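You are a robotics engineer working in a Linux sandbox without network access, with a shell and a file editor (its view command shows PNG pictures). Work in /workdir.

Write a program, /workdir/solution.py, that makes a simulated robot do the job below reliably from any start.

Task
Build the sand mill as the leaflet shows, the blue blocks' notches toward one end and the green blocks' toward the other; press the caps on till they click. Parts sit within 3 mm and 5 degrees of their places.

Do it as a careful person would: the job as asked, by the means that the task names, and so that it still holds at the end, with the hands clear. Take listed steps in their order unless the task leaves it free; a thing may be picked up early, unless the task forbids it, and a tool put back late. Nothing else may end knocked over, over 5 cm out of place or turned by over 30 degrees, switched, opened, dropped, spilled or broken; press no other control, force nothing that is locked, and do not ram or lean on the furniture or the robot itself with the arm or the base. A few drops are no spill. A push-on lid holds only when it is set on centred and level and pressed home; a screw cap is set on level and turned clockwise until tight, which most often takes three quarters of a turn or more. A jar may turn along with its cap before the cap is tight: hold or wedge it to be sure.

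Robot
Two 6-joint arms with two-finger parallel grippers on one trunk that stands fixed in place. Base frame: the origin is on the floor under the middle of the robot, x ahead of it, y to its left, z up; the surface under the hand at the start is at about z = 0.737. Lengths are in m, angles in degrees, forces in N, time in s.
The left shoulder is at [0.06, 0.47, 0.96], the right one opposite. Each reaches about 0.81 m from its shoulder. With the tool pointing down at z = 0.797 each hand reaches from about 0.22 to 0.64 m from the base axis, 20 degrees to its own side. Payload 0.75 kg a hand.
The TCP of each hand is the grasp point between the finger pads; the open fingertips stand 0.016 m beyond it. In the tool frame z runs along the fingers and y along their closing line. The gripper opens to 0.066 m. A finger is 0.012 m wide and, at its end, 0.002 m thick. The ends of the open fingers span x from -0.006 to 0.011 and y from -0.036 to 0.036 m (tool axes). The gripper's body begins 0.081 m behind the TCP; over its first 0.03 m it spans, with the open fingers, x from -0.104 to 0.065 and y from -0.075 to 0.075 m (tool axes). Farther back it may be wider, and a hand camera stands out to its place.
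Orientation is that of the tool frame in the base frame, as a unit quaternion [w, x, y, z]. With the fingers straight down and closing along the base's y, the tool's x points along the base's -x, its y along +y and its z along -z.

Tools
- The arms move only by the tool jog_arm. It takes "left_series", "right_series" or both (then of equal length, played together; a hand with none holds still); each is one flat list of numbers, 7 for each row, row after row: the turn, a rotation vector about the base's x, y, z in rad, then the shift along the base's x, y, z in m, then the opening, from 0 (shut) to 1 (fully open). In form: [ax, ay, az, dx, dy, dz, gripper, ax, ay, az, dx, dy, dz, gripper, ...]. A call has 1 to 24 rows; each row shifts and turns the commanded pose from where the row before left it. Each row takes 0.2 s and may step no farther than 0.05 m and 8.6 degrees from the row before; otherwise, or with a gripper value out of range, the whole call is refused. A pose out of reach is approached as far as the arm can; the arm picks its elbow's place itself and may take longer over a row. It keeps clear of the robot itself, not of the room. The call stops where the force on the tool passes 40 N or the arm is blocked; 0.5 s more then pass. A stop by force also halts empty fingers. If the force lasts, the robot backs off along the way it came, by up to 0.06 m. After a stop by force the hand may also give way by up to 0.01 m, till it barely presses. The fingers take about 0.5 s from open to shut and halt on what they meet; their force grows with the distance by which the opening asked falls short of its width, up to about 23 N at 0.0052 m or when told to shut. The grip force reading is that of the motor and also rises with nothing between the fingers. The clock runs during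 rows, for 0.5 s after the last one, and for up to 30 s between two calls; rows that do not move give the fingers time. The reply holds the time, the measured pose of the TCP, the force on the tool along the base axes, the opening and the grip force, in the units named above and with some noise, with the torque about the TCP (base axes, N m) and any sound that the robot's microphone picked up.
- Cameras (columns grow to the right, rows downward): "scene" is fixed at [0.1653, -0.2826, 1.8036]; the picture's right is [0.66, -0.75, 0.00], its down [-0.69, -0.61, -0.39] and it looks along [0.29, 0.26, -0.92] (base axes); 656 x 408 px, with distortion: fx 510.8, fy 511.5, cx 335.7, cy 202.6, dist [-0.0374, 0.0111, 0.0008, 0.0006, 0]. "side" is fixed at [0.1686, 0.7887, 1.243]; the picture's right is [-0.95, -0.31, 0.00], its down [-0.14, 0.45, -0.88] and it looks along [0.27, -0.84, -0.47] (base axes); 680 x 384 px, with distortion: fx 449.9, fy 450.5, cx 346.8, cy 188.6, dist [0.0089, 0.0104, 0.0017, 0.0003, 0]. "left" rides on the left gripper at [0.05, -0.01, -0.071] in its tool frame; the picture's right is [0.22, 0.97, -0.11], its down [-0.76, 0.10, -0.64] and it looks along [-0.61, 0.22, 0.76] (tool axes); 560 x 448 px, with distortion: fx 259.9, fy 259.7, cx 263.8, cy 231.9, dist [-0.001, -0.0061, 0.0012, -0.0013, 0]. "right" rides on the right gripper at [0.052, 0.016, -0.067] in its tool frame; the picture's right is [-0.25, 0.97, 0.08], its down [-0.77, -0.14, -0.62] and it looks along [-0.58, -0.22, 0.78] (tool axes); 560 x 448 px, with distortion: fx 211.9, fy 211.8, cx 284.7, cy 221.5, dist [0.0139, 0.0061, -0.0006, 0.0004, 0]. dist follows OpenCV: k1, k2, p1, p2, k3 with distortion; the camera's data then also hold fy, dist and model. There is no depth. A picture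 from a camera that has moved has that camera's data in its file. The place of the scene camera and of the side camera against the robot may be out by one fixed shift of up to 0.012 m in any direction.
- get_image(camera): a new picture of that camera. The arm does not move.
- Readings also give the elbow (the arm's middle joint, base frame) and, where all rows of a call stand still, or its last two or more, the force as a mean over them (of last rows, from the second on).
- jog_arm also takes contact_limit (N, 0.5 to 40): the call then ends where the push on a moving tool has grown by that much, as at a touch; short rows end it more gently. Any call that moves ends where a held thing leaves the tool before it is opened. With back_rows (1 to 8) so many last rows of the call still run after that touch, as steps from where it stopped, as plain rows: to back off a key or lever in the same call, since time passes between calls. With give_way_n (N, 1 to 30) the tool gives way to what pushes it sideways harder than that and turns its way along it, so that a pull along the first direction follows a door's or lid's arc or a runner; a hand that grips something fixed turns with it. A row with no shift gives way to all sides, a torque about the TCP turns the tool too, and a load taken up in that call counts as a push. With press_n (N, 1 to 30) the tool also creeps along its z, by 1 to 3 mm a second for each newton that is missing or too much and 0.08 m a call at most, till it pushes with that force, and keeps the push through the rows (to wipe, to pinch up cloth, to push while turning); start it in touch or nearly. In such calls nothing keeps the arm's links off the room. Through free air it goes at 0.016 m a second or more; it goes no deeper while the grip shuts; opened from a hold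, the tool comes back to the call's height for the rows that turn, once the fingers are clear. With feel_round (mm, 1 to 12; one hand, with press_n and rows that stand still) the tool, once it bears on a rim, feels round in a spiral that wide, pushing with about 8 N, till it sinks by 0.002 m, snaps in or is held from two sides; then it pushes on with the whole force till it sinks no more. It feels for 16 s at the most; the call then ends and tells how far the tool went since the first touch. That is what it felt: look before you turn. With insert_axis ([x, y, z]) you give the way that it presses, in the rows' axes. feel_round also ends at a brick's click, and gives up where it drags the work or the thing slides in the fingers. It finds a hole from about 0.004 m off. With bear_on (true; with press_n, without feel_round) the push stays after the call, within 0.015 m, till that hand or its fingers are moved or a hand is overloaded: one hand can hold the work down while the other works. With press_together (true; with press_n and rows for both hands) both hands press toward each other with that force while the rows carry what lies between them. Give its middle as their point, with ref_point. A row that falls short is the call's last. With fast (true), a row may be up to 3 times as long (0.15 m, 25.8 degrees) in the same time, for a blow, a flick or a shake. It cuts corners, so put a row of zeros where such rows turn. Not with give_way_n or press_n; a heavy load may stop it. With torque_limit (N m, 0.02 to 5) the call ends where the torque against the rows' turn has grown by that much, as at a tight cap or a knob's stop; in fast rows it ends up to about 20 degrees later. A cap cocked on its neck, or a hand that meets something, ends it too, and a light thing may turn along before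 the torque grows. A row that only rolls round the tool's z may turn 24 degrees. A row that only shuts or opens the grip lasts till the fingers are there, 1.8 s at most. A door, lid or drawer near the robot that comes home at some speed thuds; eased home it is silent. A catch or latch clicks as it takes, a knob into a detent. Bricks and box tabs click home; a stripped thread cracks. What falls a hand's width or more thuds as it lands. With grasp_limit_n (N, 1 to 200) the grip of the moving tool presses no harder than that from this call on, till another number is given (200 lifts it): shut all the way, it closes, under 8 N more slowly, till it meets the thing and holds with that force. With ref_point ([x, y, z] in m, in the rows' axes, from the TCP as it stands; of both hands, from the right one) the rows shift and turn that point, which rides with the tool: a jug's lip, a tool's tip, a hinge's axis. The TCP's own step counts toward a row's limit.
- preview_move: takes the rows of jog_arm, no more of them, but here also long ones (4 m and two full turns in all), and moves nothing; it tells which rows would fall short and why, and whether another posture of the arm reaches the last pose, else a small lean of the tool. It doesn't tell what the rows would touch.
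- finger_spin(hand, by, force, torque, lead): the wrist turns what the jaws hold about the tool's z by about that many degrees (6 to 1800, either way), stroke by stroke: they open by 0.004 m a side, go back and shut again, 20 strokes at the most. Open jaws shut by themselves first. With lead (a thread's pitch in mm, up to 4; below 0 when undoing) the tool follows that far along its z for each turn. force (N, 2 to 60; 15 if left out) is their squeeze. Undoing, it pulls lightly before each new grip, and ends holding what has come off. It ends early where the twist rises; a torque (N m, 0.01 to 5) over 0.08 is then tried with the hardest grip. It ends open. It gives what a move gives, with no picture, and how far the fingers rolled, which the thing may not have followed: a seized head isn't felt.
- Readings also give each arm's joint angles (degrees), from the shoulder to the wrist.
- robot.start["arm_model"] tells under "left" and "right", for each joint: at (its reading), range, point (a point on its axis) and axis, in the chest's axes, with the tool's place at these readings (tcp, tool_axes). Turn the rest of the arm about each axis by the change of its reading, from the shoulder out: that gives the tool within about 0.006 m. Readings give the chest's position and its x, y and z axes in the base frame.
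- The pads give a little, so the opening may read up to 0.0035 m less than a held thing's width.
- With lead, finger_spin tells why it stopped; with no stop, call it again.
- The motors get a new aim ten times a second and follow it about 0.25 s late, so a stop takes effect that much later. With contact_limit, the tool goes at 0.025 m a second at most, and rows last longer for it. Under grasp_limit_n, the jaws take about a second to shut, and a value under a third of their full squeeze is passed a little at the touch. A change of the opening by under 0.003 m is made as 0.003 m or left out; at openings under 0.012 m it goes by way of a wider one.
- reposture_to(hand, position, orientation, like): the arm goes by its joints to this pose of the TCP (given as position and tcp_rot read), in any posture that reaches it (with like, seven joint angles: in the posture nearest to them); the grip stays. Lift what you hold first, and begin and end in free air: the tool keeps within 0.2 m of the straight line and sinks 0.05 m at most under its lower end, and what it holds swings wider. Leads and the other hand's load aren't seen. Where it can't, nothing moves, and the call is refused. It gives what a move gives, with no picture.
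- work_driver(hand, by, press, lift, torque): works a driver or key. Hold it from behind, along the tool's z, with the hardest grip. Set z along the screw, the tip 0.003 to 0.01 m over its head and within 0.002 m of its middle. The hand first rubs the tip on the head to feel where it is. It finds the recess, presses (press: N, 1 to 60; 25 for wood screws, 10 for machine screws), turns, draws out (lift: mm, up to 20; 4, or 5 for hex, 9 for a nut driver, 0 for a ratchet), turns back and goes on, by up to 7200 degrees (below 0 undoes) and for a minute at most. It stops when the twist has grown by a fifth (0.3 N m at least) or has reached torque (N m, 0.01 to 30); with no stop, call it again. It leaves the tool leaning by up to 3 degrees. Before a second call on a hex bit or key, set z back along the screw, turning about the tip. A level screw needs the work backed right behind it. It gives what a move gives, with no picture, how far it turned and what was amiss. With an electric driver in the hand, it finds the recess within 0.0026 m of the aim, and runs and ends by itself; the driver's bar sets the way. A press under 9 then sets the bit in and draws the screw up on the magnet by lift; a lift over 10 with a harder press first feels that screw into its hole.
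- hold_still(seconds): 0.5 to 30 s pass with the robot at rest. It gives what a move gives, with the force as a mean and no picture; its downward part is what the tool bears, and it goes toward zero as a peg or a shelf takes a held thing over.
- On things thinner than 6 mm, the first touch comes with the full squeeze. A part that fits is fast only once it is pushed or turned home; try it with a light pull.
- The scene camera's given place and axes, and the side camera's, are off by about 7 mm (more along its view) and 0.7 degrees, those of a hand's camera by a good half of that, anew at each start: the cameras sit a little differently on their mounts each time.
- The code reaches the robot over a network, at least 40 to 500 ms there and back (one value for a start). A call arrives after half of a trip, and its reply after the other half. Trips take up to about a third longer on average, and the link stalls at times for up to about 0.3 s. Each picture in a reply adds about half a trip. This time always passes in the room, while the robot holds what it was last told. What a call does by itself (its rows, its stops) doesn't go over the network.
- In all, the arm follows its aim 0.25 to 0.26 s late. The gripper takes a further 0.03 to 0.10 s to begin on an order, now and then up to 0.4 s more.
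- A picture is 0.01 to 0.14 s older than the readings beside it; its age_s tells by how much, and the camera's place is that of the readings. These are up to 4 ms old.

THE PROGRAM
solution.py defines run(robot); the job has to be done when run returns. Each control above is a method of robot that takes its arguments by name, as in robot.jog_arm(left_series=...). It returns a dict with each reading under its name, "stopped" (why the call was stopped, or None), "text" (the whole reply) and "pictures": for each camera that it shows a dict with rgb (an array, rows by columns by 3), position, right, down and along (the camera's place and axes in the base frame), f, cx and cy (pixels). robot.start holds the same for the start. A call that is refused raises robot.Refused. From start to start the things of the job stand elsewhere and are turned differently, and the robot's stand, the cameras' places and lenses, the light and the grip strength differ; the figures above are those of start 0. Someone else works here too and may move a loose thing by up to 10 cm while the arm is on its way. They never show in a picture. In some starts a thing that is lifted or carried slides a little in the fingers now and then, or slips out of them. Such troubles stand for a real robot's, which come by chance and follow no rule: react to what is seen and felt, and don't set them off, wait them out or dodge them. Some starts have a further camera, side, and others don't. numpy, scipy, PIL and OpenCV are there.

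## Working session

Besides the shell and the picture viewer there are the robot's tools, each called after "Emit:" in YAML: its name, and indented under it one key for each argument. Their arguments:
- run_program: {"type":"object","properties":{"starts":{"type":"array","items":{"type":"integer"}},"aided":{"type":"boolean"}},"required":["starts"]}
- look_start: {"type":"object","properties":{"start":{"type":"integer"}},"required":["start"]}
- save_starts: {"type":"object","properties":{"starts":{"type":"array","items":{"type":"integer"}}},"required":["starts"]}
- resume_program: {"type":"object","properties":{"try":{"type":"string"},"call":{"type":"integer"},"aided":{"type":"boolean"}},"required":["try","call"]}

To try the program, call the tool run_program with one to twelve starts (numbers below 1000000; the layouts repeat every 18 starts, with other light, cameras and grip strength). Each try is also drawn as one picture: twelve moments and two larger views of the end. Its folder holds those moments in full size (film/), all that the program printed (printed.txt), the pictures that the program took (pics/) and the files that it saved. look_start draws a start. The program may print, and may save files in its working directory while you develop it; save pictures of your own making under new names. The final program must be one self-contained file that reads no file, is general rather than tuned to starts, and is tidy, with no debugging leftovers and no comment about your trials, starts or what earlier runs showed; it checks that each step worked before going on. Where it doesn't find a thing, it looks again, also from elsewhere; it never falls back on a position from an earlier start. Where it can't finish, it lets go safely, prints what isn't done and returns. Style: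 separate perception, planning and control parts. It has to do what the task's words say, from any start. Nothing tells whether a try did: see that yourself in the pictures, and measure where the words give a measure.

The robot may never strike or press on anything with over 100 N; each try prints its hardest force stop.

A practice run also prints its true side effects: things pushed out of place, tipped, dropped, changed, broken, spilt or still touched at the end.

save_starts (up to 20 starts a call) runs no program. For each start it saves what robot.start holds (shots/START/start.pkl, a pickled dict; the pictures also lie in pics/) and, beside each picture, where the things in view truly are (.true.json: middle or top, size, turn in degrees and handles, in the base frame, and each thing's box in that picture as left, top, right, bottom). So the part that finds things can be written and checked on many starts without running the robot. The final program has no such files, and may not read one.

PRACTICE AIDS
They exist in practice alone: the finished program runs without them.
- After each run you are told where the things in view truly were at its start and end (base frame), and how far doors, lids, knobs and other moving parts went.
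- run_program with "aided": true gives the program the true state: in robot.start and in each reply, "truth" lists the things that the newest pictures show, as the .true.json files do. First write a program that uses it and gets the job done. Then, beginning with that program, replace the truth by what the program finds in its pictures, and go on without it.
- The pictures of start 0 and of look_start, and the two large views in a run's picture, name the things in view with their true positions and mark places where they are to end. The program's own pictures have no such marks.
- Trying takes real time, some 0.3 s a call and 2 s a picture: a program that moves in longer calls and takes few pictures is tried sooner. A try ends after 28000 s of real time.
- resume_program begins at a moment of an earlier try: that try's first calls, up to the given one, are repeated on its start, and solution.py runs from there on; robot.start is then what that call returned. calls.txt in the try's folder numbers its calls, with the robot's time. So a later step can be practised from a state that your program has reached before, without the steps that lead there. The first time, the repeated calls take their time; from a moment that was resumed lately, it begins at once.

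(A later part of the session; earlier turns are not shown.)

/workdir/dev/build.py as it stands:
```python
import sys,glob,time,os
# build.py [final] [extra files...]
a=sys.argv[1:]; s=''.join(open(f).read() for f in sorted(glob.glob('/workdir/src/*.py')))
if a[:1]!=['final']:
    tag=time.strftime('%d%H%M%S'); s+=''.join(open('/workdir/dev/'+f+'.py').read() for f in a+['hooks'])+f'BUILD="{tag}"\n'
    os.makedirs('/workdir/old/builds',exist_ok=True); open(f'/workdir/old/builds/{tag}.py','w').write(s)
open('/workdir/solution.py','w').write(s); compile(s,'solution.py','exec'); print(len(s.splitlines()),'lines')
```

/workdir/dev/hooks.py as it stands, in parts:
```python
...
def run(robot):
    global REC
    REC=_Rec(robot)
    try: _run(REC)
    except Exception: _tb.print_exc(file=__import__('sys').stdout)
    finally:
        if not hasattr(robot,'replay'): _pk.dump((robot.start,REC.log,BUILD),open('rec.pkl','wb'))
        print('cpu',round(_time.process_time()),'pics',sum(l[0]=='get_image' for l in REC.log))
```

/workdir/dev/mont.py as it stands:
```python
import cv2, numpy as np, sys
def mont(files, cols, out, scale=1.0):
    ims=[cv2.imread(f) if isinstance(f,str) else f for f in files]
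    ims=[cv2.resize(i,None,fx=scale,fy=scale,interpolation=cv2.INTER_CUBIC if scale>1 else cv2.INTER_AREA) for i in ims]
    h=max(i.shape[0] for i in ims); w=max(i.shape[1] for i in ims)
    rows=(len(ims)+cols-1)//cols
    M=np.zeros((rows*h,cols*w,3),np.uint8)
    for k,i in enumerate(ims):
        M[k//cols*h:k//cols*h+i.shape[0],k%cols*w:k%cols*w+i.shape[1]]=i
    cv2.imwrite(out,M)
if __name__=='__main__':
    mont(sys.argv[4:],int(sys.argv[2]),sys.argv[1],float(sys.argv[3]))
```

```bash
cd /workdir && cat src/25_colours.py src/30_views.py src/40_kinematics.py
```

```text
# =====================================================================================
# Perception: colours, told relative to the table top so that a camera's cast drops out
# =====================================================================================

TABLE_TINT = np.array([-0.19, -0.05, 4.94], np.float32)
PAINTS = np.array([
    # hue, its half range, least and most saturation, least and most brightness
    (147, 24, 0.31, 9.00, -3.0, 1.0),    # blue
    (226, 20, 0.36, 9.00, -3.0, 1.0),    # green
    (62, 32, 0.26, 9.00, -3.0, 1.0),     # purple
    (-10, 38, 0.58, 9.00, -3.0, 1.0),    # red
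    (-80, 12, 0.50, 9.00, -3.0, 1.0),    # yellow
    (-32, 34, 0.50, 9.00, -3.0, 1.0),    # orange
    (-20, 100, -1.0, 0.23, -0.7, 2.0),   # white
    (-60, 26, 0.17, 0.75, -1.2, 1.0),    # wood
    (-45, 22, 0.30, 0.90, -2.2, 0.3),    # brown
    (0, 360, -1.0, 0.30, -9.0, -0.55),   # black
    (0, 360, -1.0, 9.00, -9.0, -0.2),    # hole
    (195, 26, 0.10, 0.30, -1.0, 0.5),    # table
    (0, 360, -1.0, 9.00, -9.0, 9.0),     # other
], np.float32)


def tint(colours):
    """Log red / green, log blue / green and log brightness."""
    logs = np.log(colours + np.float32(10))
    return np.stack([logs[..., 0] - logs[..., 1], logs[..., 2] - logs[..., 1], logs.mean(-1)], -1)


def table_tint(image):
    """The tint of the table top in a picture; its usual one if too little of it shows."""
    colours = image[::4, ::4].reshape(-1, 3)
    red, blue, light = tint(colours).T
    table = (abs(red + 0.22) < 0.18) & (abs(blue + 0.05) < 0.25) & (blue > red - 0.05) & (light > 4.2)
    return tint(np.median(colours[table], 0)) if table.mean() > 0.02 else TABLE_TINT


def likeness(colours, paint, table):
    """From 0 to 1, how much the colours look like the paint."""
    red, blue, light = np.moveaxis(tint(colours) - np.append(0.85 * (table - TABLE_TINT)[:2], table[2]), -1, 0)
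    hue, spread, palest, deepest, darkest, lightest = np.moveaxis(PAINTS[paint], -1, 0)
    depth = np.hypot(red, blue)
    margin = np.minimum.reduce([
        (spread - abs(wrap(np.degrees(np.arctan2(blue, red)) - hue, 360))) / 12,
        (depth - palest) / 0.1, (deepest - depth) / 0.1, (light - darkest) / 0.3, (lightest - light) / 0.3])
    return np.clip(margin + 0.5, 0, 1)


# =====================================================================================
# Perception: pictures, and fitting the shapes to their edges
# =====================================================================================

class View(Posed):
    """A picture with its lens and the pose of its camera (x right, y down, z ahead)."""

    def __init__(self, picture):
        axes = np.stack([picture[name] for name in ("right", "down", "along")], 1)
        super().__init__(pose(Rotation.from_matrix(axes).as_matrix(), picture["position"]))
        self.image = picture["rgb"].astype(np.float32)
        self.size = np.array(self.image.shape[1::-1])
        self.focal = np.array([picture["f"], picture.get("fy", picture["f"])])
        self.middle = np.array([picture["cx"], picture["cy"]])
        self.distortion = np.array(picture.get("dist", np.zeros(5)), float)
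        self.clear = np.ones(self.image.shape[:2], np.uint8)
        self.table_tint = table_tint(self.image)
        self.paint_maps = {}
        self.robot = []                   # the robot's bodies when the picture was taken
        self.arm = self.angles = None     # the arm that bore the camera, and its readings then

    def project(self, points):
        """Pixels of points in the base frame; far outside the picture for those behind it."""
        local = (points - self.frame[:3, 3]) @ self.frame[:3, :3]
        flat = local[..., :2] / np.maximum(local[..., 2:], 1e-4)
        x, y = flat[..., 0], flat[..., 1]
        k1, k2, p1, p2, k3 = self.distortion
        r2 = x * x + y * y
        bend = flat * (r2 * (k1 + r2 * (k2 + r2 * k3)))[..., None] + np.stack(
            [2 * p1 * x * y + p2 * (r2 + 2 * x * x), p1 * (r2 + 2 * y * y) + 2 * p2 * x * y], -1)
        return (flat + bend * (r2 < 3.5)[..., None]) * self.focal + self.middle

    def rays(self, pixels):
        flat = (np.asarray(pixels, float).reshape(-1, 1, 2) - self.middle) / self.focal
        flat = cv2.undistortPoints(flat, np.eye(3), self.distortion)[:, 0]
        return unit(np.column_stack([flat, np.ones(len(flat))])) @ self.frame[:3, :3].T

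    def shows(self, pixels):
        """Which pixels lie in the picture, clear of the camera's own fingers."""
        inside = np.all((pixels > 3) & (pixels < self.size - 4), -1)
        index = np.where(inside[..., None], pixels + 0.5, 0).astype(int)
        return inside & (self.clear[index[..., 1], index[..., 0]] > 0)

    def colours(self, pixels):
        return cv2.remap(self.image, pixels.astype(np.float32), None, cv2.INTER_CUBIC,
                         borderMode=cv2.BORDER_REPLICATE).clip(0, 255)

    def paint_map(self, paint):
        """From 0 to 1, where the picture shows the paint."""
        if paint not in self.paint_maps:
            smooth = cv2.GaussianBlur(self.image, (0, 0), 0.7)
            self.paint_maps[paint] = (likeness(smooth, paint, self.table_tint) * self.clear).astype(np.float16)
        return self.paint_maps[paint]

    def sample(self, picture, points):
        """A map's values where points appear; 0 for those that don't."""
        pixels = self.project(points)
        shown = self.shows(pixels)
        index = np.where(shown[..., None], pixels + 0.5, 0).astype(int)
        return picture[index[..., 1], index[..., 0]].astype(np.float32) * shown

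    def covered(self, bodies, margin):
        """The pixels that bodies cover, and so many more around them."""
        mask = np.zeros(self.image.shape[:2], np.uint8)
        for body in bodies:
            for solid in body.shape.solids:
                pixels = self.project(body.place(solid.corners)).clip(-20000, 20000)
                if abs(pixels).max() < 20000:
                    cv2.fillConvexPoly(mask, cv2.convexHull(pixels.round().astype(np.int32)), 1)
        return cv2.dilate(mask, np.ones((2 * margin + 1,) * 2, np.uint8))


def trace(bodies, origin, rays):
    """What each ray meets first: distance, index of the body, paint (-1: none) and normal."""
    depth = np.full(len(rays), np.inf)
    owner, paint = np.full((2, len(rays)), -1)
    normal = np.zeros((len(rays), 3))
    for index, body in enumerate(bodies):
        axes = body.frame[:3, :3]
        start, local = (origin - body.frame[:3, 3]) @ axes / body.scale, rays @ axes
        offsets = np.array([solid.centre for solid in body.shape.solids]) - start
        radii = np.array([solid.radius for solid in body.shape.solids])
        along = (local @ offsets.T).max(0, initial=0.0)
        for solid in itertools.compress(body.shape.solids, norm(offsets) ** 2 - along ** 2 < radii ** 2):
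            met, distance, face = solid.hit(start, local)
            first = distance * body.scale < depth[met]
            met = met[first]
            depth[met], normal[met] = distance[first] * body.scale, face[first] @ axes.T
            owner[met], paint[met] = index, solid.paint
    return depth, owner, paint, normal


class Outline:
    """Points along those edges of a body that a view should show, and where it shows them."""

    def __init__(self, view, body, bodies, spacing=3.0):
        self.view, self.body = view, body
        bodies = [body] + [other for other in bodies + view.robot if other is not body]
        self.points, self.tangents = self._sample(spacing)
        eye = view.frame[:3, 3]
        sight = self.places() - eye
        across = unit(np.cross(sight, self.tangents @ body.frame[:3, :3].T)) * 0.6 / view.focal[0]
        rays = unit(np.vstack([unit(sight) - across, unit(sight) + across]))
        depth, owner, paint, normal = (np.stack(np.split(found, 2)) for found in trace(bodies, eye, rays))
        beyond = (depth - norm(sight)) / norm(sight) * view.focal[0]
        own = (owner == 0) & (abs(beyond) < 4)
        crease = np.sum(normal[0] * normal[1], 1) < 0.6
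        step = (beyond.max(0) > 12) | (paint[0] != paint[1])
        keep = own.any(0) & (beyond.min(0) > -4) & (crease | step)
        keep &= ~(own & (paint == OTHER)).any(0) & ~np.isin(paint, (BLACK, OTHER)).all(0)
        self.points, self.tangents, self.paints = self.points[keep], self.tangents[keep], paint[:, keep]
        self.found, self.normals = np.zeros((2, len(self.points), 2))
        self.quality = np.zeros(len(self.points))

    def _sample(self, spacing):
        view, body = self.view, self.body
        edges = np.vstack([solid.edges for solid in body.shape.solids])
        normals = np.vstack([solid.edge_normals for solid in body.shape.solids])
        eye = (view.frame[:3, 3] - body.frame[:3, 3]) @ body.frame[:3, :3] / body.scale
        facing = np.einsum("ekj,ej->ek", normals, eye - edges[:, 0]) > 0
        sharp = np.sum(normals[:, 0] * normals[:, 1], 1) < 0.75
        edges = edges[(facing[:, 0] != facing[:, 1]) | (sharp & facing.any(1))]
        ranges = norm(edges - eye)
        spans = norm(np.diff(unit(edges - eye), axis=1)[:, 0]) * view.focal[0] / spacing
        ends = np.cumsum(spans)
        marks = np.arange(0.5, spans.sum(), max(1.0, spans.sum() / 900))
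        index = np.searchsorted(ends, marks)
        part = 1 - (ends[index] - marks) / spans[index]
        part = part * ranges[index, 0] / (part * ranges[index, 0] + (1 - part) * ranges[index, 1])
        runs = edges[index, 1] - edges[index, 0]
        points = edges[index, 0] + part[:, None] * runs
        shown = view.shows(view.project(body.place(points)))
        return points[shown], unit(runs[shown])

    def places(self):
        return self.body.place(self.points)

    def search(self, reach):
        """Look up to so many pixels across each edge for a step between the right colours."""
        if not len(self.points):
            return
        view, places = self.view, self.places()
        pixels = view.project(places)
        along = unit(view.project(places + 1e-5 * self.tangents @ self.body.frame[:3, :3].T) - pixels)
        self.normals = np.column_stack([-along[:, 1], along[:, 0]])
        offsets = np.arange(-int(2 * reach) - 4, int(2 * reach) + 5) / 2
        line = pixels[:, None] + offsets[:, None] * self.normals[:, None]
        colour = np.mean([view.colours(line + side * along[:, None]) for side in (-1, 0, 1)], 0)
        change = colour[:, 2:] - colour[:, :-2]
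        slope = np.sqrt((change @ (0.3, 0.59, 0.11)) ** 2 + 0.15 * np.sum(change ** 2, -1))
        before, here, after = slope[:, 2:-4], slope[:, 3:-3], slope[:, 4:-2]
        score = (here >= before) & (here > after) * view.shows(line[:, 4:-4])
        score = score * here ** 2 / (here ** 2 + 16) * (here / (here.max(1, keepdims=True) + 1e-6)) ** 0.5
        for side, beside in enumerate((colour[:, 1:-7], colour[:, 7:-1])):
            paint, opposite = self.paints[side], self.paints[1 - side]
            known = (paint >= 0) & (paint != OTHER)
            alike = likeness(beside, np.where(known, paint, opposite)[:, None], view.table_tint)
            score = score * np.where(known[:, None], 0.05 + 0.95 * alike, 1 - 0.6 * alike)
        best = (score * np.exp(-0.5 * (offsets[4:-4] / reach) ** 2)).argmax(1)
        pick = np.arange(len(best)), best
        peak = (before - after)[pick] / np.minimum((before - 2 * here + after)[pick], -1e-6) / 4
        self.found = pixels + (offsets[4:-4][best] + peak.clip(-0.25, 0.25))[:, None] * self.normals
        self.quality = score[pick] * np.where(self.paints[0] == self.paints[1], 0.5, 1.0)

    def misses(self):
        return np.sum((self.found - self.view.project(self.places())) * self.normals, 1)

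    def gradients(self):
        """How each point's pixel moves across its edge for a shift of the point."""
        local = (self.places() - self.view.frame[:3, 3]) @ self.view.frame[:3, :3]
        depth = np.maximum(local[:, 2:], 5 * MM)
        lateral = self.normals * self.view.focal / depth
        ahead = -np.sum(lateral * local[:, :2] / depth, 1)
        return np.column_stack([lateral, ahead]) @ self.view.frame[:3, :3].T

    def confirmed(self):
        """For each point on a border between two colours, whether the picture bears it out."""
        borders = self.paints[0] != self.paints[1]
        return ((abs(self.misses()) < 1.0) & (self.quality > 0.15))[borders]

    def match(self):
        """The share of the borders that the picture bears out; low also if there are few."""
        confirmed = self.confirmed()
        return confirmed.sum() / (len(confirmed) + 3)


class Belief:
    """What is known of some things besides the pictures: misses() should be about 0, give or take 1."""

    def __init__(self, things, misses):
        self.things, self.misses = things, misses

    def rows(self, slots, width):
        before = self.misses()
        rows = np.zeros((len(before), width))
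        for thing in (thing for thing in self.things if thing in slots):
            for column, step in enumerate(1e-6 * np.eye(thing.freedom), slots[thing].start):
                thing.nudge(step)
                rows[:, column] = (before - self.misses()) / 1e-6
                thing.nudge(-step)
        return rows


def spreads(turns, shifts):
    return np.concatenate([np.ones(3) * turns * DEG, np.ones(3) * shifts * MM])


def near_values(numbers, values, spread):
    return Belief([numbers], lambda: (values - numbers.values) / spread)


def near_pose(thing, frame, spread, anchor=None):
    """That a thing is near a pose, which may be given in an anchor's frame."""
    if anchor is None:
        return Belief([thing], lambda: twist_between(thing.frame, frame) / spread)
    return Belief([thing, anchor], lambda: twist_between(inverse(anchor.frame) @ thing.frame, frame) / spread)


def edge_rows(outline, slots, width, tolerance):
    """An outline's least-squares rows. Stray points count little, and a long outline's errors are partly shared."""
    misses, gradients, places = outline.misses(), outline.gradients(), outline.places()
    noise = 0.9 * tolerance * np.sqrt(1 + len(misses) / 100)
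    weights = np.sqrt(outline.quality) / (1 + (misses / tolerance) ** 2) / noise
    rows = np.zeros((len(misses), width))
    for thing, sign in ((outline.body, 1), (outline.view, -1)):
        if thing in slots:
            rows[:, slots[thing]] = sign * np.hstack([np.cross(places - thing.frame[:3, 3], gradients), gradients])
    if outline.body.size in slots:
        rows[:, slots[outline.body.size].start] = np.sum(gradients * (places - outline.body.frame[:3, 3]), 1)
    return rows * weights[:, None], misses * weights


def fit(pairs, bodies, beliefs, reaches=(8, 4, 2)):
    """Change the first thing of each belief till the edges match for each pair of a view and a body.

    The bodies hide one another. Returns the pairs' outlines.
    """
    slots, width = {}, 0
    for thing in dict.fromkeys(belief.things[0] for belief in beliefs):
        slots[thing] = slice(width, width + thing.freedom)
        width += thing.freedom
    for reach in reaches:
        outlines = [Outline(view, body, bodies) for view, body in pairs]
        for outline in outlines:
            outline.search(reach)
        known = np.vstack([belief.rows(slots, width) for belief in beliefs])
        for tolerance in reach * np.array([0.9, 0.6, 0.4, 0.3]):
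            seen = [edge_rows(outline, slots, width, tolerance) for outline in outlines if len(outline.points)]
            rows = np.vstack([known] + [rows for rows, _ in seen])
            misses = np.concatenate([belief.misses() for belief in beliefs] + [misses for _, misses in seen])
            step = np.linalg.solve(rows.T @ rows, rows.T @ misses)
            for thing, slot in slots.items():
                thing.nudge(step[slot])
    return outlines


# =====================================================================================
# Models: the arms
# =====================================================================================

JOINT_AXES = (2, 1, 1, 2, 1, 2)
JOINT_LINKS = np.array([(0, 0, 0), (0, 0, 0), (0.05955, 0, 0.3), (0, 0, 0.2), (0, 0, 0.1), (0, 0, 0.1997)])
JOINT_LOW = np.array([-170, -95, 24, -170, 12, -170]) * DEG
JOINT_HIGH = np.array([170, 67, 170, 170, 122, 170]) * DEG
LINK_MASSES = np.array([0.0, 0.8, 0.3, 0.4, 0.3, 0.6])
LINK_CENTRES = np.array([(0, 0, 0), (0.02, 0, 0.2), (0, 0, 0.1), (0, 0, 0.05), (0, 0, 0.045), (-0.01, 0, -0.1)])


def link_frames(shoulder, angles):
    """The frame after each joint; the last is the tool's."""
    frames = [shoulder]
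    for joint, (axis, link) in enumerate(zip(JOINT_AXES, JOINT_LINKS)):
        frames.append(frames[-1] @ pose(turn(axis, angles[..., joint]), link))
    return frames[1:]


def jacobian(frames, point):
    axes = np.array([frame[:3, axis] for frame, axis in zip(frames, JOINT_AXES)])
    return np.hstack([axes, np.cross(axes, point - np.array(frames)[:, :3, 3])]).T


def solve_joints(shoulder, tool):
    """Joint angles of tool poses with the elbow up and the wrist bent forward; NaN out of reach."""
    local = inverse(shoulder) @ tool
    wrist = local[..., :3, 3] - JOINT_LINKS[5, 2] * local[..., :3, 2]
    upper, fore = norm(JOINT_LINKS[2]), JOINT_LINKS[3:5, 2].sum()
    crook = np.arctan2(JOINT_LINKS[2, 0], JOINT_LINKS[2, 2])
    cosine = (norm(wrist) ** 2 - upper ** 2 - fore ** 2) / (2 * upper * fore)
    elbow = np.where(abs(cosine) < 1, np.arccos(cosine.clip(-1, 1)), np.nan)
    waist = np.arctan2(wrist[..., 1], wrist[..., 0])
    lean = (np.arctan2(norm(wrist[..., :2]), wrist[..., 2])
            - np.arctan2(fore * np.sin(elbow), upper + fore * np.cos(elbow)))
    rest = np.swapaxes(turn(2, waist) @ turn(1, lean + elbow), -1, -2) @ local[..., :3, :3]
    return np.stack([waist, lean - crook, elbow + crook,
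                     np.arctan2(rest[..., 1, 2], rest[..., 0, 2]),
                     np.arccos(rest[..., 2, 2].clip(-1, 1)),
                     np.arctan2(rest[..., 2, 1], -rest[..., 2, 0])], -1)


def weight_torques(frames):
    """What each joint bears of the arm's own weight, in N m."""
    centres = [carry(frame, centre[None])[..., 0, :] for frame, centre in zip(frames, LINK_CENTRES)]
    torques = []
    for joint, (frame, axis) in enumerate(zip(frames, JOINT_AXES)):
        moment = sum(mass * (centre - frame[..., :3, 3]) for mass, centre in zip(LINK_MASSES[joint:], centres[joint:]))
        torques.append(np.sum(np.cross(moment, -9.81 * UP) * frame[..., :3, axis], -1))
    return np.stack(torques, -1)


class Arm:
    """What is known of an arm: its readings, how far they are out, and what it holds."""

    ERROR_SPREADS = np.repeat([1 * DEG, 4 * MM, 1.2 * DEG, 2.5 * DEG, 0.3 * DEG, 1.5 * MM], 3)

    def __init__(self, name, start):
        self.name = name
        self.side = 1 if name == "left" else -1
        self.shoulder = pose(None, (0.06, 0.47 * self.side, 0.96))
        self.errors = Numbers(*np.zeros(18))    # of the shoulder's pose, the joints' zeros, the tool's pose
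        self.slack = np.zeros(6)                # what the last look found beyond these errors
        self.mount = inverse(self.read(start)) @ View(start["pictures"][name]).frame
        self.load = self.hold = None            # the part in the fingers and its pose in the tool's frame

    def read(self, reply):
        """Take in a reply's readings; returns the tool's pose as read."""
        read = np.array(reply[self.name + "_joint angles"])[[0, 1, 3, 4, 5, 6]] * DEG
        angles = read * (-self.side, 1, 1, -self.side, 1, -self.side)
        frames = link_frames(self.shoulder, angles)
        position = np.array(reply[self.name + "_position"])
        self.angles = angles + np.linalg.pinv(jacobian(frames, position)[3:]) @ (position - frames[-1][:3, 3])
        self.opening = reply[self.name + "_grip_width"]
        return pose(Rotation.from_quat(np.roll(reply[self.name + "_tcp_rot"], -1)).as_matrix(), position)

    def frames(self, angles):
        shoulder, zeros, tool = self.errors.values.reshape(3, 6)
        frames = link_frames(twisted(self.shoulder, shoulder), angles + zeros)
        return frames[:-1] + [twisted(frames[-1] @ twisted(pose(), tool), self.slack)]

    def tool(self, angles=None):
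        return self.frames(self.angles if angles is None else angles)[-1]

    def solve(self, tools):
        """The joints' readings at which the tool truly has these poses; NaN where it can't."""
        shoulder, zeros, tool = self.errors.values.reshape(3, 6)
        flanges = twisted(tools, -self.slack) @ inverse(twisted(pose(), tool))
        angles = solve_joints(twisted(self.shoulder, shoulder), flanges) - zeros
        return np.where(np.all((angles > JOINT_LOW) & (angles < JOINT_HIGH), -1, keepdims=True), angles, np.nan)

    def hand_pieces(self, tools, opening):
        fingers = [(shape, tools @ pose(None, (0, sign * opening / 2, 0))) for shape, sign in zip(FINGERS, SIGNS)]
        return fingers + [(PALM, tools), (CAMERA, tools @ self.mount)]

    def pieces(self, angles, opening):
        """Each shape of the arm with its poses at these angles."""
        frames = self.frames(angles)
        return self.hand_pieces(frames[-1], opening) + [(FOREARM, frames[2]), (UPPER_ARM, frames[1])]

    def bodies(self, angles=None):
        return [Body(*piece) for piece in self.pieces(self.angles if angles is None else angles, self.opening)]

    def aim_camera(self, eyes, target, rolls):
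        """Tool poses that put the camera at the eyes and show the target clear above the fingers."""
        ahead = unit(target - eyes)
        across = unit(np.cross(UP, target - self.shoulder[:3, 3]))
        across = unit(np.cross(UP, ahead) + 0.1 * across)
        down = unit(np.cross(ahead, across))
        axes = np.stack([np.cross(down, ahead), down, ahead], -1) @ turn(2, rolls) @ turn(0, -20 * DEG)
        return pose(axes, eyes) @ inverse(self.mount)
```

```bash
cd /workdir && cat src/45_world.py src/60_control.py dev/common.py; cat runs/010_start1/printed.txt | tail -20
```

```text
# =====================================================================================
# Perception: what is known of the scene, and how pictures bring it up to date
# =====================================================================================

class TableMap:
    """Where the table is free. What was never seen to be table is taken for a steep hill."""

    CELL = 10 * MM
    CORNER = np.array([0.0, -1.0])
    CELLS = (110, 200)

    def __init__(self, level, views=(), parts=()):
        self.level = level
        ground = np.dstack([np.moveaxis(np.indices(self.CELLS), 0, -1) * self.CELL + self.CORNER,
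                            np.full(self.CELLS, level)])
        free = np.zeros(self.CELLS, bool)
        for view in views:
            table = cv2.erode((view.paint_map(TABLE) > 0.4).astype(np.uint8), np.ones((3, 3), np.uint8))
            free |= view.sample(table, ground) > 0
        for part in parts:
            free |= part.distance(ground) < 25 * MM
        free = ndimage.binary_opening(ndimage.binary_closing(free, iterations=2), iterations=2)
        patches = ndimage.label(free)[0]
        free = patches == np.bincount(patches[free], minlength=2)[1:].argmax() + 1
        self.inland = ndimage.distance_transform_edt(free) * self.CELL
        tallest = np.interp(ground[..., 0], (0.35, 0.55), (40 * MM, 280 * MM))
        self.heights = np.minimum(2.5 * ndimage.distance_transform_edt(~free) * self.CELL, tallest)

    def _at(self, grid, points):
        cells = ((points[..., :2] - self.CORNER) / self.CELL + 0.5).astype(int)
        return grid.take(np.ravel_multi_index(np.moveaxis(cells, -1, 0), self.CELLS, mode="clip"))

    def distance(self, points):
        heights = self._at(self.heights, points)
        return (points[..., 2] - self.level - heights) * np.where(heights > 0, 0.5, 1.0)

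    def from_edge(self, points):
        return self._at(self.inland, points)


class World:
    """The parts, the table and the arms, as far as they are known."""

    TABLE_LEVEL = 0.737
    SEARCH_AREA = np.array([(0.14, -0.80), (0.84, 0.66)])
    SEARCH_CELL = 6 * MM

    def __init__(self, start):
        self.arms = [Arm(name, start) for name in HANDS]
        self.size = Numbers(1.0)
        self.level = Numbers(self.TABLE_LEVEL)
        self.parts = []
        self.table = None
        self.fixed_cameras = {name: None for name in start["pictures"] if name not in HANDS}

    @property
    def base(self):
        return self.of_kind(BASE)[0]

    @property
    def scale(self):
        return self.size.values[0]

    def of_kind(self, kind):
        return [part for part in self.parts if part.kind is kind]

    def mill(self):
        return [part for part in self.parts if part.kind is BASE or part.seat is not None]

    def other(self, arm):
        return self.arms[arm is self.arms[0]]

    def carry_loads(self):
        for arm in self.arms:
            if arm.load:
                arm.load.frame = arm.tool() @ arm.hold

    def view(self, camera, picture):
        """A picture as a view from the best known pose of its camera."""
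        view = View(picture)
        if self.fixed_cameras.get(camera) is not None:
            view.frame = self.fixed_cameras[camera]
        for arm in self.arms:
            if arm.name == camera:
                view.arm, view.angles, view.frame = arm, arm.angles, arm.tool() @ arm.mount
                view.clear = 1 - view.covered(arm.bodies()[:2], 5)
            else:
                view.robot += arm.bodies()
        return view

    def standing(self, kind, stance, yaws, spots):
        """Poses of a part that stands at these spots of the table."""
        rest = kind.stances[stance]
        spots = np.asarray(spots)[..., :2]
        height = np.full(spots.shape[:-1] + (1,), self.level.values[0] + rest[2, 3] * self.scale)
        return pose(turn(2, yaws) @ rest[:3, :3], np.concatenate([spots, height], -1))

    def stands(self, part, turns, shifts):
        """The belief that a part stands on the table near where it is now thought to."""
        yaw, spot = heading(part.frame @ inverse(part.kind.stances[part.stance])), part.frame[:3, 3]
        spread = spreads(np.array([0.1, 0.1, turns]), np.array([shifts, shifts, 0.3]))
        return Belief([part, self.level, self.size],
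                      lambda: twist_between(part.frame, self.standing(part.kind, part.stance, yaw, spot)) / spread)

    def guesses(self, kind, stance, views, count):
        """The poses in which a part would best fill the space that the views see in its colour."""
        cell, (low, high) = self.SEARCH_CELL, self.SEARCH_AREA
        skin = kind.shape.skin[::1 + len(kind.shape.skin) // 150]
        yaws = np.arange(0, 360 / min(2, len(kind.symmetries)) if stance == 0 else 360, 10) * DEG
        poses = self.standing(kind, stance, yaws, np.zeros(2))
        offsets = np.round((carry(poses, skin * self.scale) - self.level.values[0] * UP) / cell).astype(int)
        cells = np.append(((high - low) / cell).astype(int), offsets[..., 2].max() + 1)
        places = np.moveaxis(np.indices(cells, np.float32), 0, -1) * cell + np.append(low, self.level.values)
        votes = np.zeros(cells, np.float32)
        for view in views:
            unclaimed = 1 - view.covered(self.of_kind(kind), 2)
            votes += view.sample((1.2 * view.paint_map(kind.paint) - 0.8 * view.paint_map(TABLE) - 0.2) * unclaimed, places)
        spots = np.argwhere(ndimage.maximum_filter(votes.max(2), 5) > 0.3)
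        padded = np.pad(votes, ((30, 30), (30, 30), (0, 0)))
        strides = np.array(padded.strides) // padded.itemsize
        scores = np.array([padded.take(((spots + 30) @ strides[:2])[:, None] + turned @ strides).mean(1)
                           for turned in offsets])
        found = []
        while len(found) < count and scores.max(initial=0) > 0.1:
            turned, spot = np.unravel_index(scores.argmax(), scores.shape)
            found.append(self.standing(kind, stance, yaws[turned], low + spots[spot] * cell))
            alike = (abs(wrap(yaws - yaws[turned], yaws[-1] + yaws[1])) < 25 * DEG) | (kind is CAP and stance != 1)
            scores[np.ix_(alike, norm(spots - spots[spot]) < 4)] = 0
        return found

    def candidates(self, kind, views, stances=(0,), doubt=(0.3, 1.5), count=4):
        """Parts of a kind that the views show and that aren't known yet, with their outlines; the best first."""
        found = []
        for stance in stances:
            for frame in self.guesses(kind, stance, views, count):
                part = Part(kind, frame, self.size, stance)
                seeing = [copy.copy(view) for view in self.seeing(part, views)[:4]]
                beliefs = [self.stands(part, 15, 15)] + [near_pose(view, view.frame, spreads(*doubt)) for view in seeing]
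                outlines = fit([(view, part) for view in seeing], self.parts, beliefs, (10, 7, 4, 2))
                if any(outline.match() > 0.6 and painted(outline.view, part, self.parts) > 0.6 for outline in outlines):
                    found.append((part, outlines))
        return sorted(found, key=lambda each: -sum((outline.confirmed() - 0.4).sum() for outline in each[1]))

    def seeing(self, part, views):
        """The views that show a part's colour where it is, those that show most of it first."""
        places = part.place(part.shape.skin)
        shares = [view.sample(view.paint_map(part.kind.paint), places).mean() for view in views]
        areas = [share * (view.focal[0] / norm(part.middle - view.frame[:3, 3])) ** 2 for share, view in zip(shares, views)]
        return [views[k] for k in np.argsort(areas)[::-1] if shares[k] > 0.25]

    def discover(self, kind, views, stances=(0,)):
        """Add the parts of a kind that are still missing, as far as the views show them."""
        while len(self.of_kind(kind)) < kind.count:
            found = [part for part, _ in self.candidates(kind, views, stances)
                     if all(other.distance(part.place(part.shape.skin)).min() > -5 * MM for other in self.parts)]
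            if not found:
                return
            self.parts.append(found[0])

    def calibration_beliefs(self, views):
        beliefs = [near_values(self.size, 1.0, 0.06), near_values(self.level, self.TABLE_LEVEL, 10 * MM)]
        beliefs += [near_values(arm.errors, 0.0, arm.ERROR_SPREADS) for arm in self.arms]
        return beliefs + [on_arm(view) if view.arm else near_pose(view, view.frame, spreads(1, 8)) for view in views]

    def register(self, views):
        """Find the base in each view by itself, and from that a first calibration of arms and cameras."""
        sights = [found[0] for found in (self.candidates(BASE, [view], doubt=(4, 15)) for view in views) if found]
        if not sights:
            return False
        spots = np.array([part.middle for part, _ in sights])
        base = sights[norm(spots[:, None] - spots).clip(0, 80 * MM).sum(1).argmin()][0]
        beliefs = self.calibration_beliefs(views) + [self.stands(base, 10, 40)]
        for part, (outline,) in sights:
            if norm(part.middle - base.middle) < 80 * MM:
                view = next(view for view in views if view.image is outline.view.image)
                seen = nearest(part.frame @ BASE.symmetries, base.frame)
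                beliefs.append(sighted(base, view, inverse(outline.view.frame) @ seen))
        fit([], [], beliefs, (1, 1))
        self.parts = [base]
        return True

    def calibrate(self, views):
        """Fit the arms' errors, the cameras, the table's level, the kit's size and all parts together."""
        pairs = [(view, part) for part in self.parts for view in self.seeing(part, views)]
        for reaches in ((5, 3), (2, 2)):
            beliefs = self.calibration_beliefs(views) + [self.stands(part, 10, 20) for part in self.parts]
            pairs = [(outline.view, outline.body) for outline in fit(pairs, self.parts, beliefs, reaches)
                     if outline.match() > 0.4]


def nearest(frames, frame):
    return frames[norm(twist_between(frames, frame)[:, :3]).argmin()]


def on_arm(view):
    """The belief that a hand's camera was where its arm's readings and errors put it."""
    arm = view.arm
    return Belief([view, arm.errors],
                  lambda: twist_between(view.frame, arm.tool(view.angles) @ arm.mount) / spreads(0.2, 0.7))


def sighted(part, view, relative):
    """The belief that a view saw a part at this pose of its own frame, if the part had its nominal size."""
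    def misses():
        expected = view.frame @ pose(relative[:3, :3], relative[:3, 3] * part.scale)
        miss = twist_between(part.frame, expected) / spreads(0.5, 1.5) / (1 if view.arm else 4)
        return miss / (1 + np.mean(miss ** 2) / 4) ** 0.25
    return Belief([part, view, part.size], misses)


def painted(view, part, bodies):
    """The share of a part's visible surface that has the part's colour in a view."""
    places = part.place(0.9 * part.shape.skin + 0.1 * part.shape.centre)
    places = places[view.shows(view.project(places))]
    eye = view.frame[:3, 3]
    _, owner, paint, _ = trace([part] + [body for body in bodies + view.robot if body is not part], eye, unit(places - eye))
    seen = view.sample(view.paint_map(part.kind.paint), places[(owner == 0) & (paint == part.kind.paint)])
    return seen.sum() / (len(seen) + 2)


def calibrate_mount(arm, shots):
    """Find where a hand's camera truly sits, from pictures of its fingers at several openings."""
    camera = Posed(arm.mount)
    pairs, beliefs = [], [near_pose(camera, arm.mount, spreads(0.25, 4))]
    for picture, opening in shots:
        view = View(picture)
        view.frame = arm.mount
        view.robot = [Body(*piece) for piece in arm.hand_pieces(pose(), opening)[:2]]
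        pairs += [(view, finger) for finger in view.robot]
        beliefs.append(near_pose(view, pose(), spreads(0.01, 0.02), camera))
    outlines = fit(pairs, [], beliefs, (30, 15, 8, 4, 3))
    match = np.mean([outline.match() for outline in outlines])
    if match > 0.5:
        arm.mount = camera.frame
    return match


# =====================================================================================
# Control: driving soft joints that sag and stick
# =====================================================================================

class Setback(Exception):
    """A step didn't work out; the scene has to be looked at again."""


class Drive:
    """Moves one arm so that its readings follow given joint angles."""

    FULL_OPENING = 0.066
    SAG = np.array([0.0, 0.17, 0.11, 0.6, 0.35, 0.0]) * DEG            # per N m
    PLAY = np.array([0.2, 0.27, 0.38, 0.12, 0.08, 0.2]) * DEG          # by which a joint trails its aim
    PLAY_UNDER_LOAD = np.array([0.0, 0.05, 0.0, 0.0, 0.0, 0.0]) * DEG  # per N m

    def __init__(self, robot, arm):
        self.robot, self.arm = robot, arm
        self.command = None
        self.opening = self.FULL_OPENING
        self.trims = np.zeros((2, 6))    # learnt additions to the aim, going back and going forth
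        self.heard = ""

    def _aims(self, path, leans):
        """The poses to command, with each joint leaning from -1 to 1 against its friction."""
        torques = weight_torques(link_frames(self.arm.shoulder, path))
        play = self.PLAY + self.PLAY_UNDER_LOAD * abs(torques)
        trims = self.trims.mean(0) + leans * np.diff(self.trims, axis=0) / 2
        return link_frames(self.arm.shoulder, path - self.SAG * torques + leans * play + trims)[-1]

    def _take_command(self):
        """Rows are relative, so the commanded pose has to be set outright once."""
        self.command = self._aims(self.arm.angles[None], 0)[0]
        self.arm.read(self.robot.reposture_to(
            hand=self.arm.name, position=self.command[:3, 3].tolist(),
            orientation=np.roll(Rotation.from_matrix(self.command[:3, :3]).as_quat(), 1).tolist()))

    def _send(self, aims, **options):
        for first in range(0, len(aims), 24):
            poses = np.concatenate([[self.command], aims[first:first + 24]])
            rows = np.column_stack([twist_between(poses[:-1], poses[1:]).round(7),
                                    np.full(len(poses) - 1, self.opening / self.FULL_OPENING)])
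            reply = self.robot.jog_arm(**{self.arm.name + "_series": rows.ravel().tolist()}, **options)
            read = self.arm.read(reply)
            self.command = poses[-1]
            self.heard += reply["text"]
            if reply["stopped"] or "out of reach" in reply["text"]:
                self.command = read
                raise Setback(f"the {self.arm.name} arm stopped short: {reply['stopped'] or 'out of reach'}")

    def follow(self, waypoints, step=40 * MM, learn=0.0):
        """Go through joint angles, the tool by at most a step in each row."""
        if self.command is None:
            self._take_command()
        path = [self.arm.angles]
        for waypoint in waypoints:
            tools = self.arm.tool(np.linspace(path[-1], waypoint, 9))
            twists = 8 * twist_between(tools[:-1], tools[1:])
            rows = max(norm(twists[:, 3:]).max() / step, norm(twists[:, :3]).max() / min(5.5 * DEG, 8 * step),
                       abs(waypoint - path[-1]).max() / (8 * DEG))
            path.extend(np.linspace(path[-1], waypoint, int(rows) + 2)[1:])
        leans = [np.zeros(6)]
        for change in np.diff(path, axis=0):
            leans.append((leans[-1] + change / (0.05 * DEG)).clip(-1, 1))
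        leans[0] = leans[1]
        aims = self._aims(np.array(path), np.array(leans))
        self._send(np.concatenate([aims, aims[-1:]]) if step > 10 * MM else aims)
        shares = np.array([1 - leans[-1], 1 + leans[-1]]) / 2
        self.trims += learn * (0.25 + 0.75 * shares) * (path[-1] - self.arm.angles).clip(-0.5 * DEG, 0.5 * DEG)

    def settle(self, target, point, tolerances, tries=10):
        """Nudge the tool till its turn, and its shift at a point, are within tolerances of a pose."""
        for _ in range(tries):
            miss = miss_at(self.arm.tool(), target, point) / tolerances
            if norm(miss) < 1:
                return True
            effects = jacobian(self.arm.frames(self.arm.angles), point) / tolerances[:, None]
            self.follow([self.arm.angles + fewest_joints(effects, miss)], 5 * MM, learn=0.35)
        return False

    def grip(self, opening):
        self.opening = min(opening, self.FULL_OPENING)
        self._send(np.array([self.command] * 3))


def miss_at(frame, target, point):
    """The twist that takes a frame to its target, with the shift as it is at a point near the target."""
    twist = twist_between(frame, target)
    twist[3:] += np.cross(twist[:3], point - target[:3, 3])
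    return twist


def fewest_joints(effects, miss):
    """Joint steps that undo a miss. No heavy joint moves without need, since each move scatters."""
    best, least = None, np.inf
    for heavy in itertools.product((0, 1), repeat=3):
        moved = effects * (heavy + (1, 1, 1))
        step = np.linalg.solve(moved.T @ moved + np.eye(6) / (3 * DEG) ** 2, moved.T @ miss)
        left = np.sum((miss - moved @ step) ** 2) + np.sum((moved * 0.1 * DEG) ** 2)
        if left < least:
            best, least = step, left
    return best
import sys,os,json,pickle,glob,time
sys.path.insert(0,'/workdir/dev')
from mont import mont
NAMES={'blue side block':'blue','green side block':'green','mill base':'base','post cap':'cap','mill bridge':'bridge','sand hopper':'hopper','red paddle wheel':'red','yellow paddle wheel':'yellow','wheel rest':'rest'}
def truth(s):
    th={}
    for f in glob.glob(f'/workdir/shots/{s%18}/pics/000_*.true.json')+glob.glob(f'/workdir/shots/{s%18+18}/pics/000_*.true.json'):
        for t in json.load(open(f))['things']:
            if not any(k[0]==t['name'] and np.linalg.norm(np.array(k[1])-t['centre'])<0.005 for k in th): th[(t['name'],tuple(t['centre']))]=t
    return [th[k] for k in sorted(th)]
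def true_scale(T):
    t=[t for t in T if t['name']=='mill base'][0]; return sum(t['size'])/(0.2+0.13+0.1915)
def true_table(T):
    return np.mean([t['centre'][2]-t['size'][2]/2 for t in T if NAMES.get(t['name']) in('blue','green','base','cap','bridge','hopper','rest')])
def true_frame(t,z0):
    n=NAMES[t['name']]; c=list(t['centre'])
    if n not in('red','yellow'): c[2]=z0
    return pose(turn(2,t['yaw']*DEG),c)
def draw(view,outs,k=2,crop=None):
    im=cv2.resize(view.image[:,:,::-1].astype(np.uint8),None,fx=k,fy=k,interpolation=cv2.INTER_CUBIC)
    for o in outs:
        if o.view is not view or not len(o.points): continue
        px=view.project(o.places()); m=o.misses()
        for p,mm,q in zip(px,m,o.quality):
            c=(0,255,0) if abs(mm)<0.5 and q>0.1 else (0,255,255) if abs(mm)<1 and q>0.1 else (0,0,255)
            if abs(p).max()<2000: cv2.circle(im,tuple(int(round(x)) for x in ((p+0.5)*k-0.5)*16),12,c,-1,cv2.LINE_AA,4)
    if crop:
        px=np.vstack([view.project(o.places()) for o in outs if o.view is view]+[np.zeros((0,2))])
        c=(px.min(0)+px.max(0))/2 if len(px) else view.size/2
        x,y=np.clip(c-np.array(crop)/2,0,view.size-crop).astype(int); im=im[y*k:(y+crop[1])*k,x*k:(x+crop[0])*k]
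    return im
2 3 6 3 cpu 0 pics 18
```

```bash
cd /workdir && sed -i "s/if not hasattr(robot,'replay'): _pk.dump((robot.start,REC.log,BUILD),open('rec.pkl','wb'))/if not globals().get('REPLAY'):\n            with open('rec.pkl','wb') as f: _pk.dump((dict(robot.start),REC.log,BUILD),f)/" dev/hooks.py && tail -8 dev/hooks.py && python3 dev/build.py exp_survey
```

```text
    global REC
    REC=_Rec(robot)
    try: _run(REC)
    except Exception: _tb.print_exc(file=__import__('sys').stdout)
    finally:
        if not globals().get('REPLAY'):
            with open('rec.pkl','wb') as f: _pk.dump((dict(robot.start),REC.log,BUILD),f)
        print('cpu',round(_time.process_time()),'pics',sum(l[0]=='get_image' for l in REC.log))
1211 lines
```

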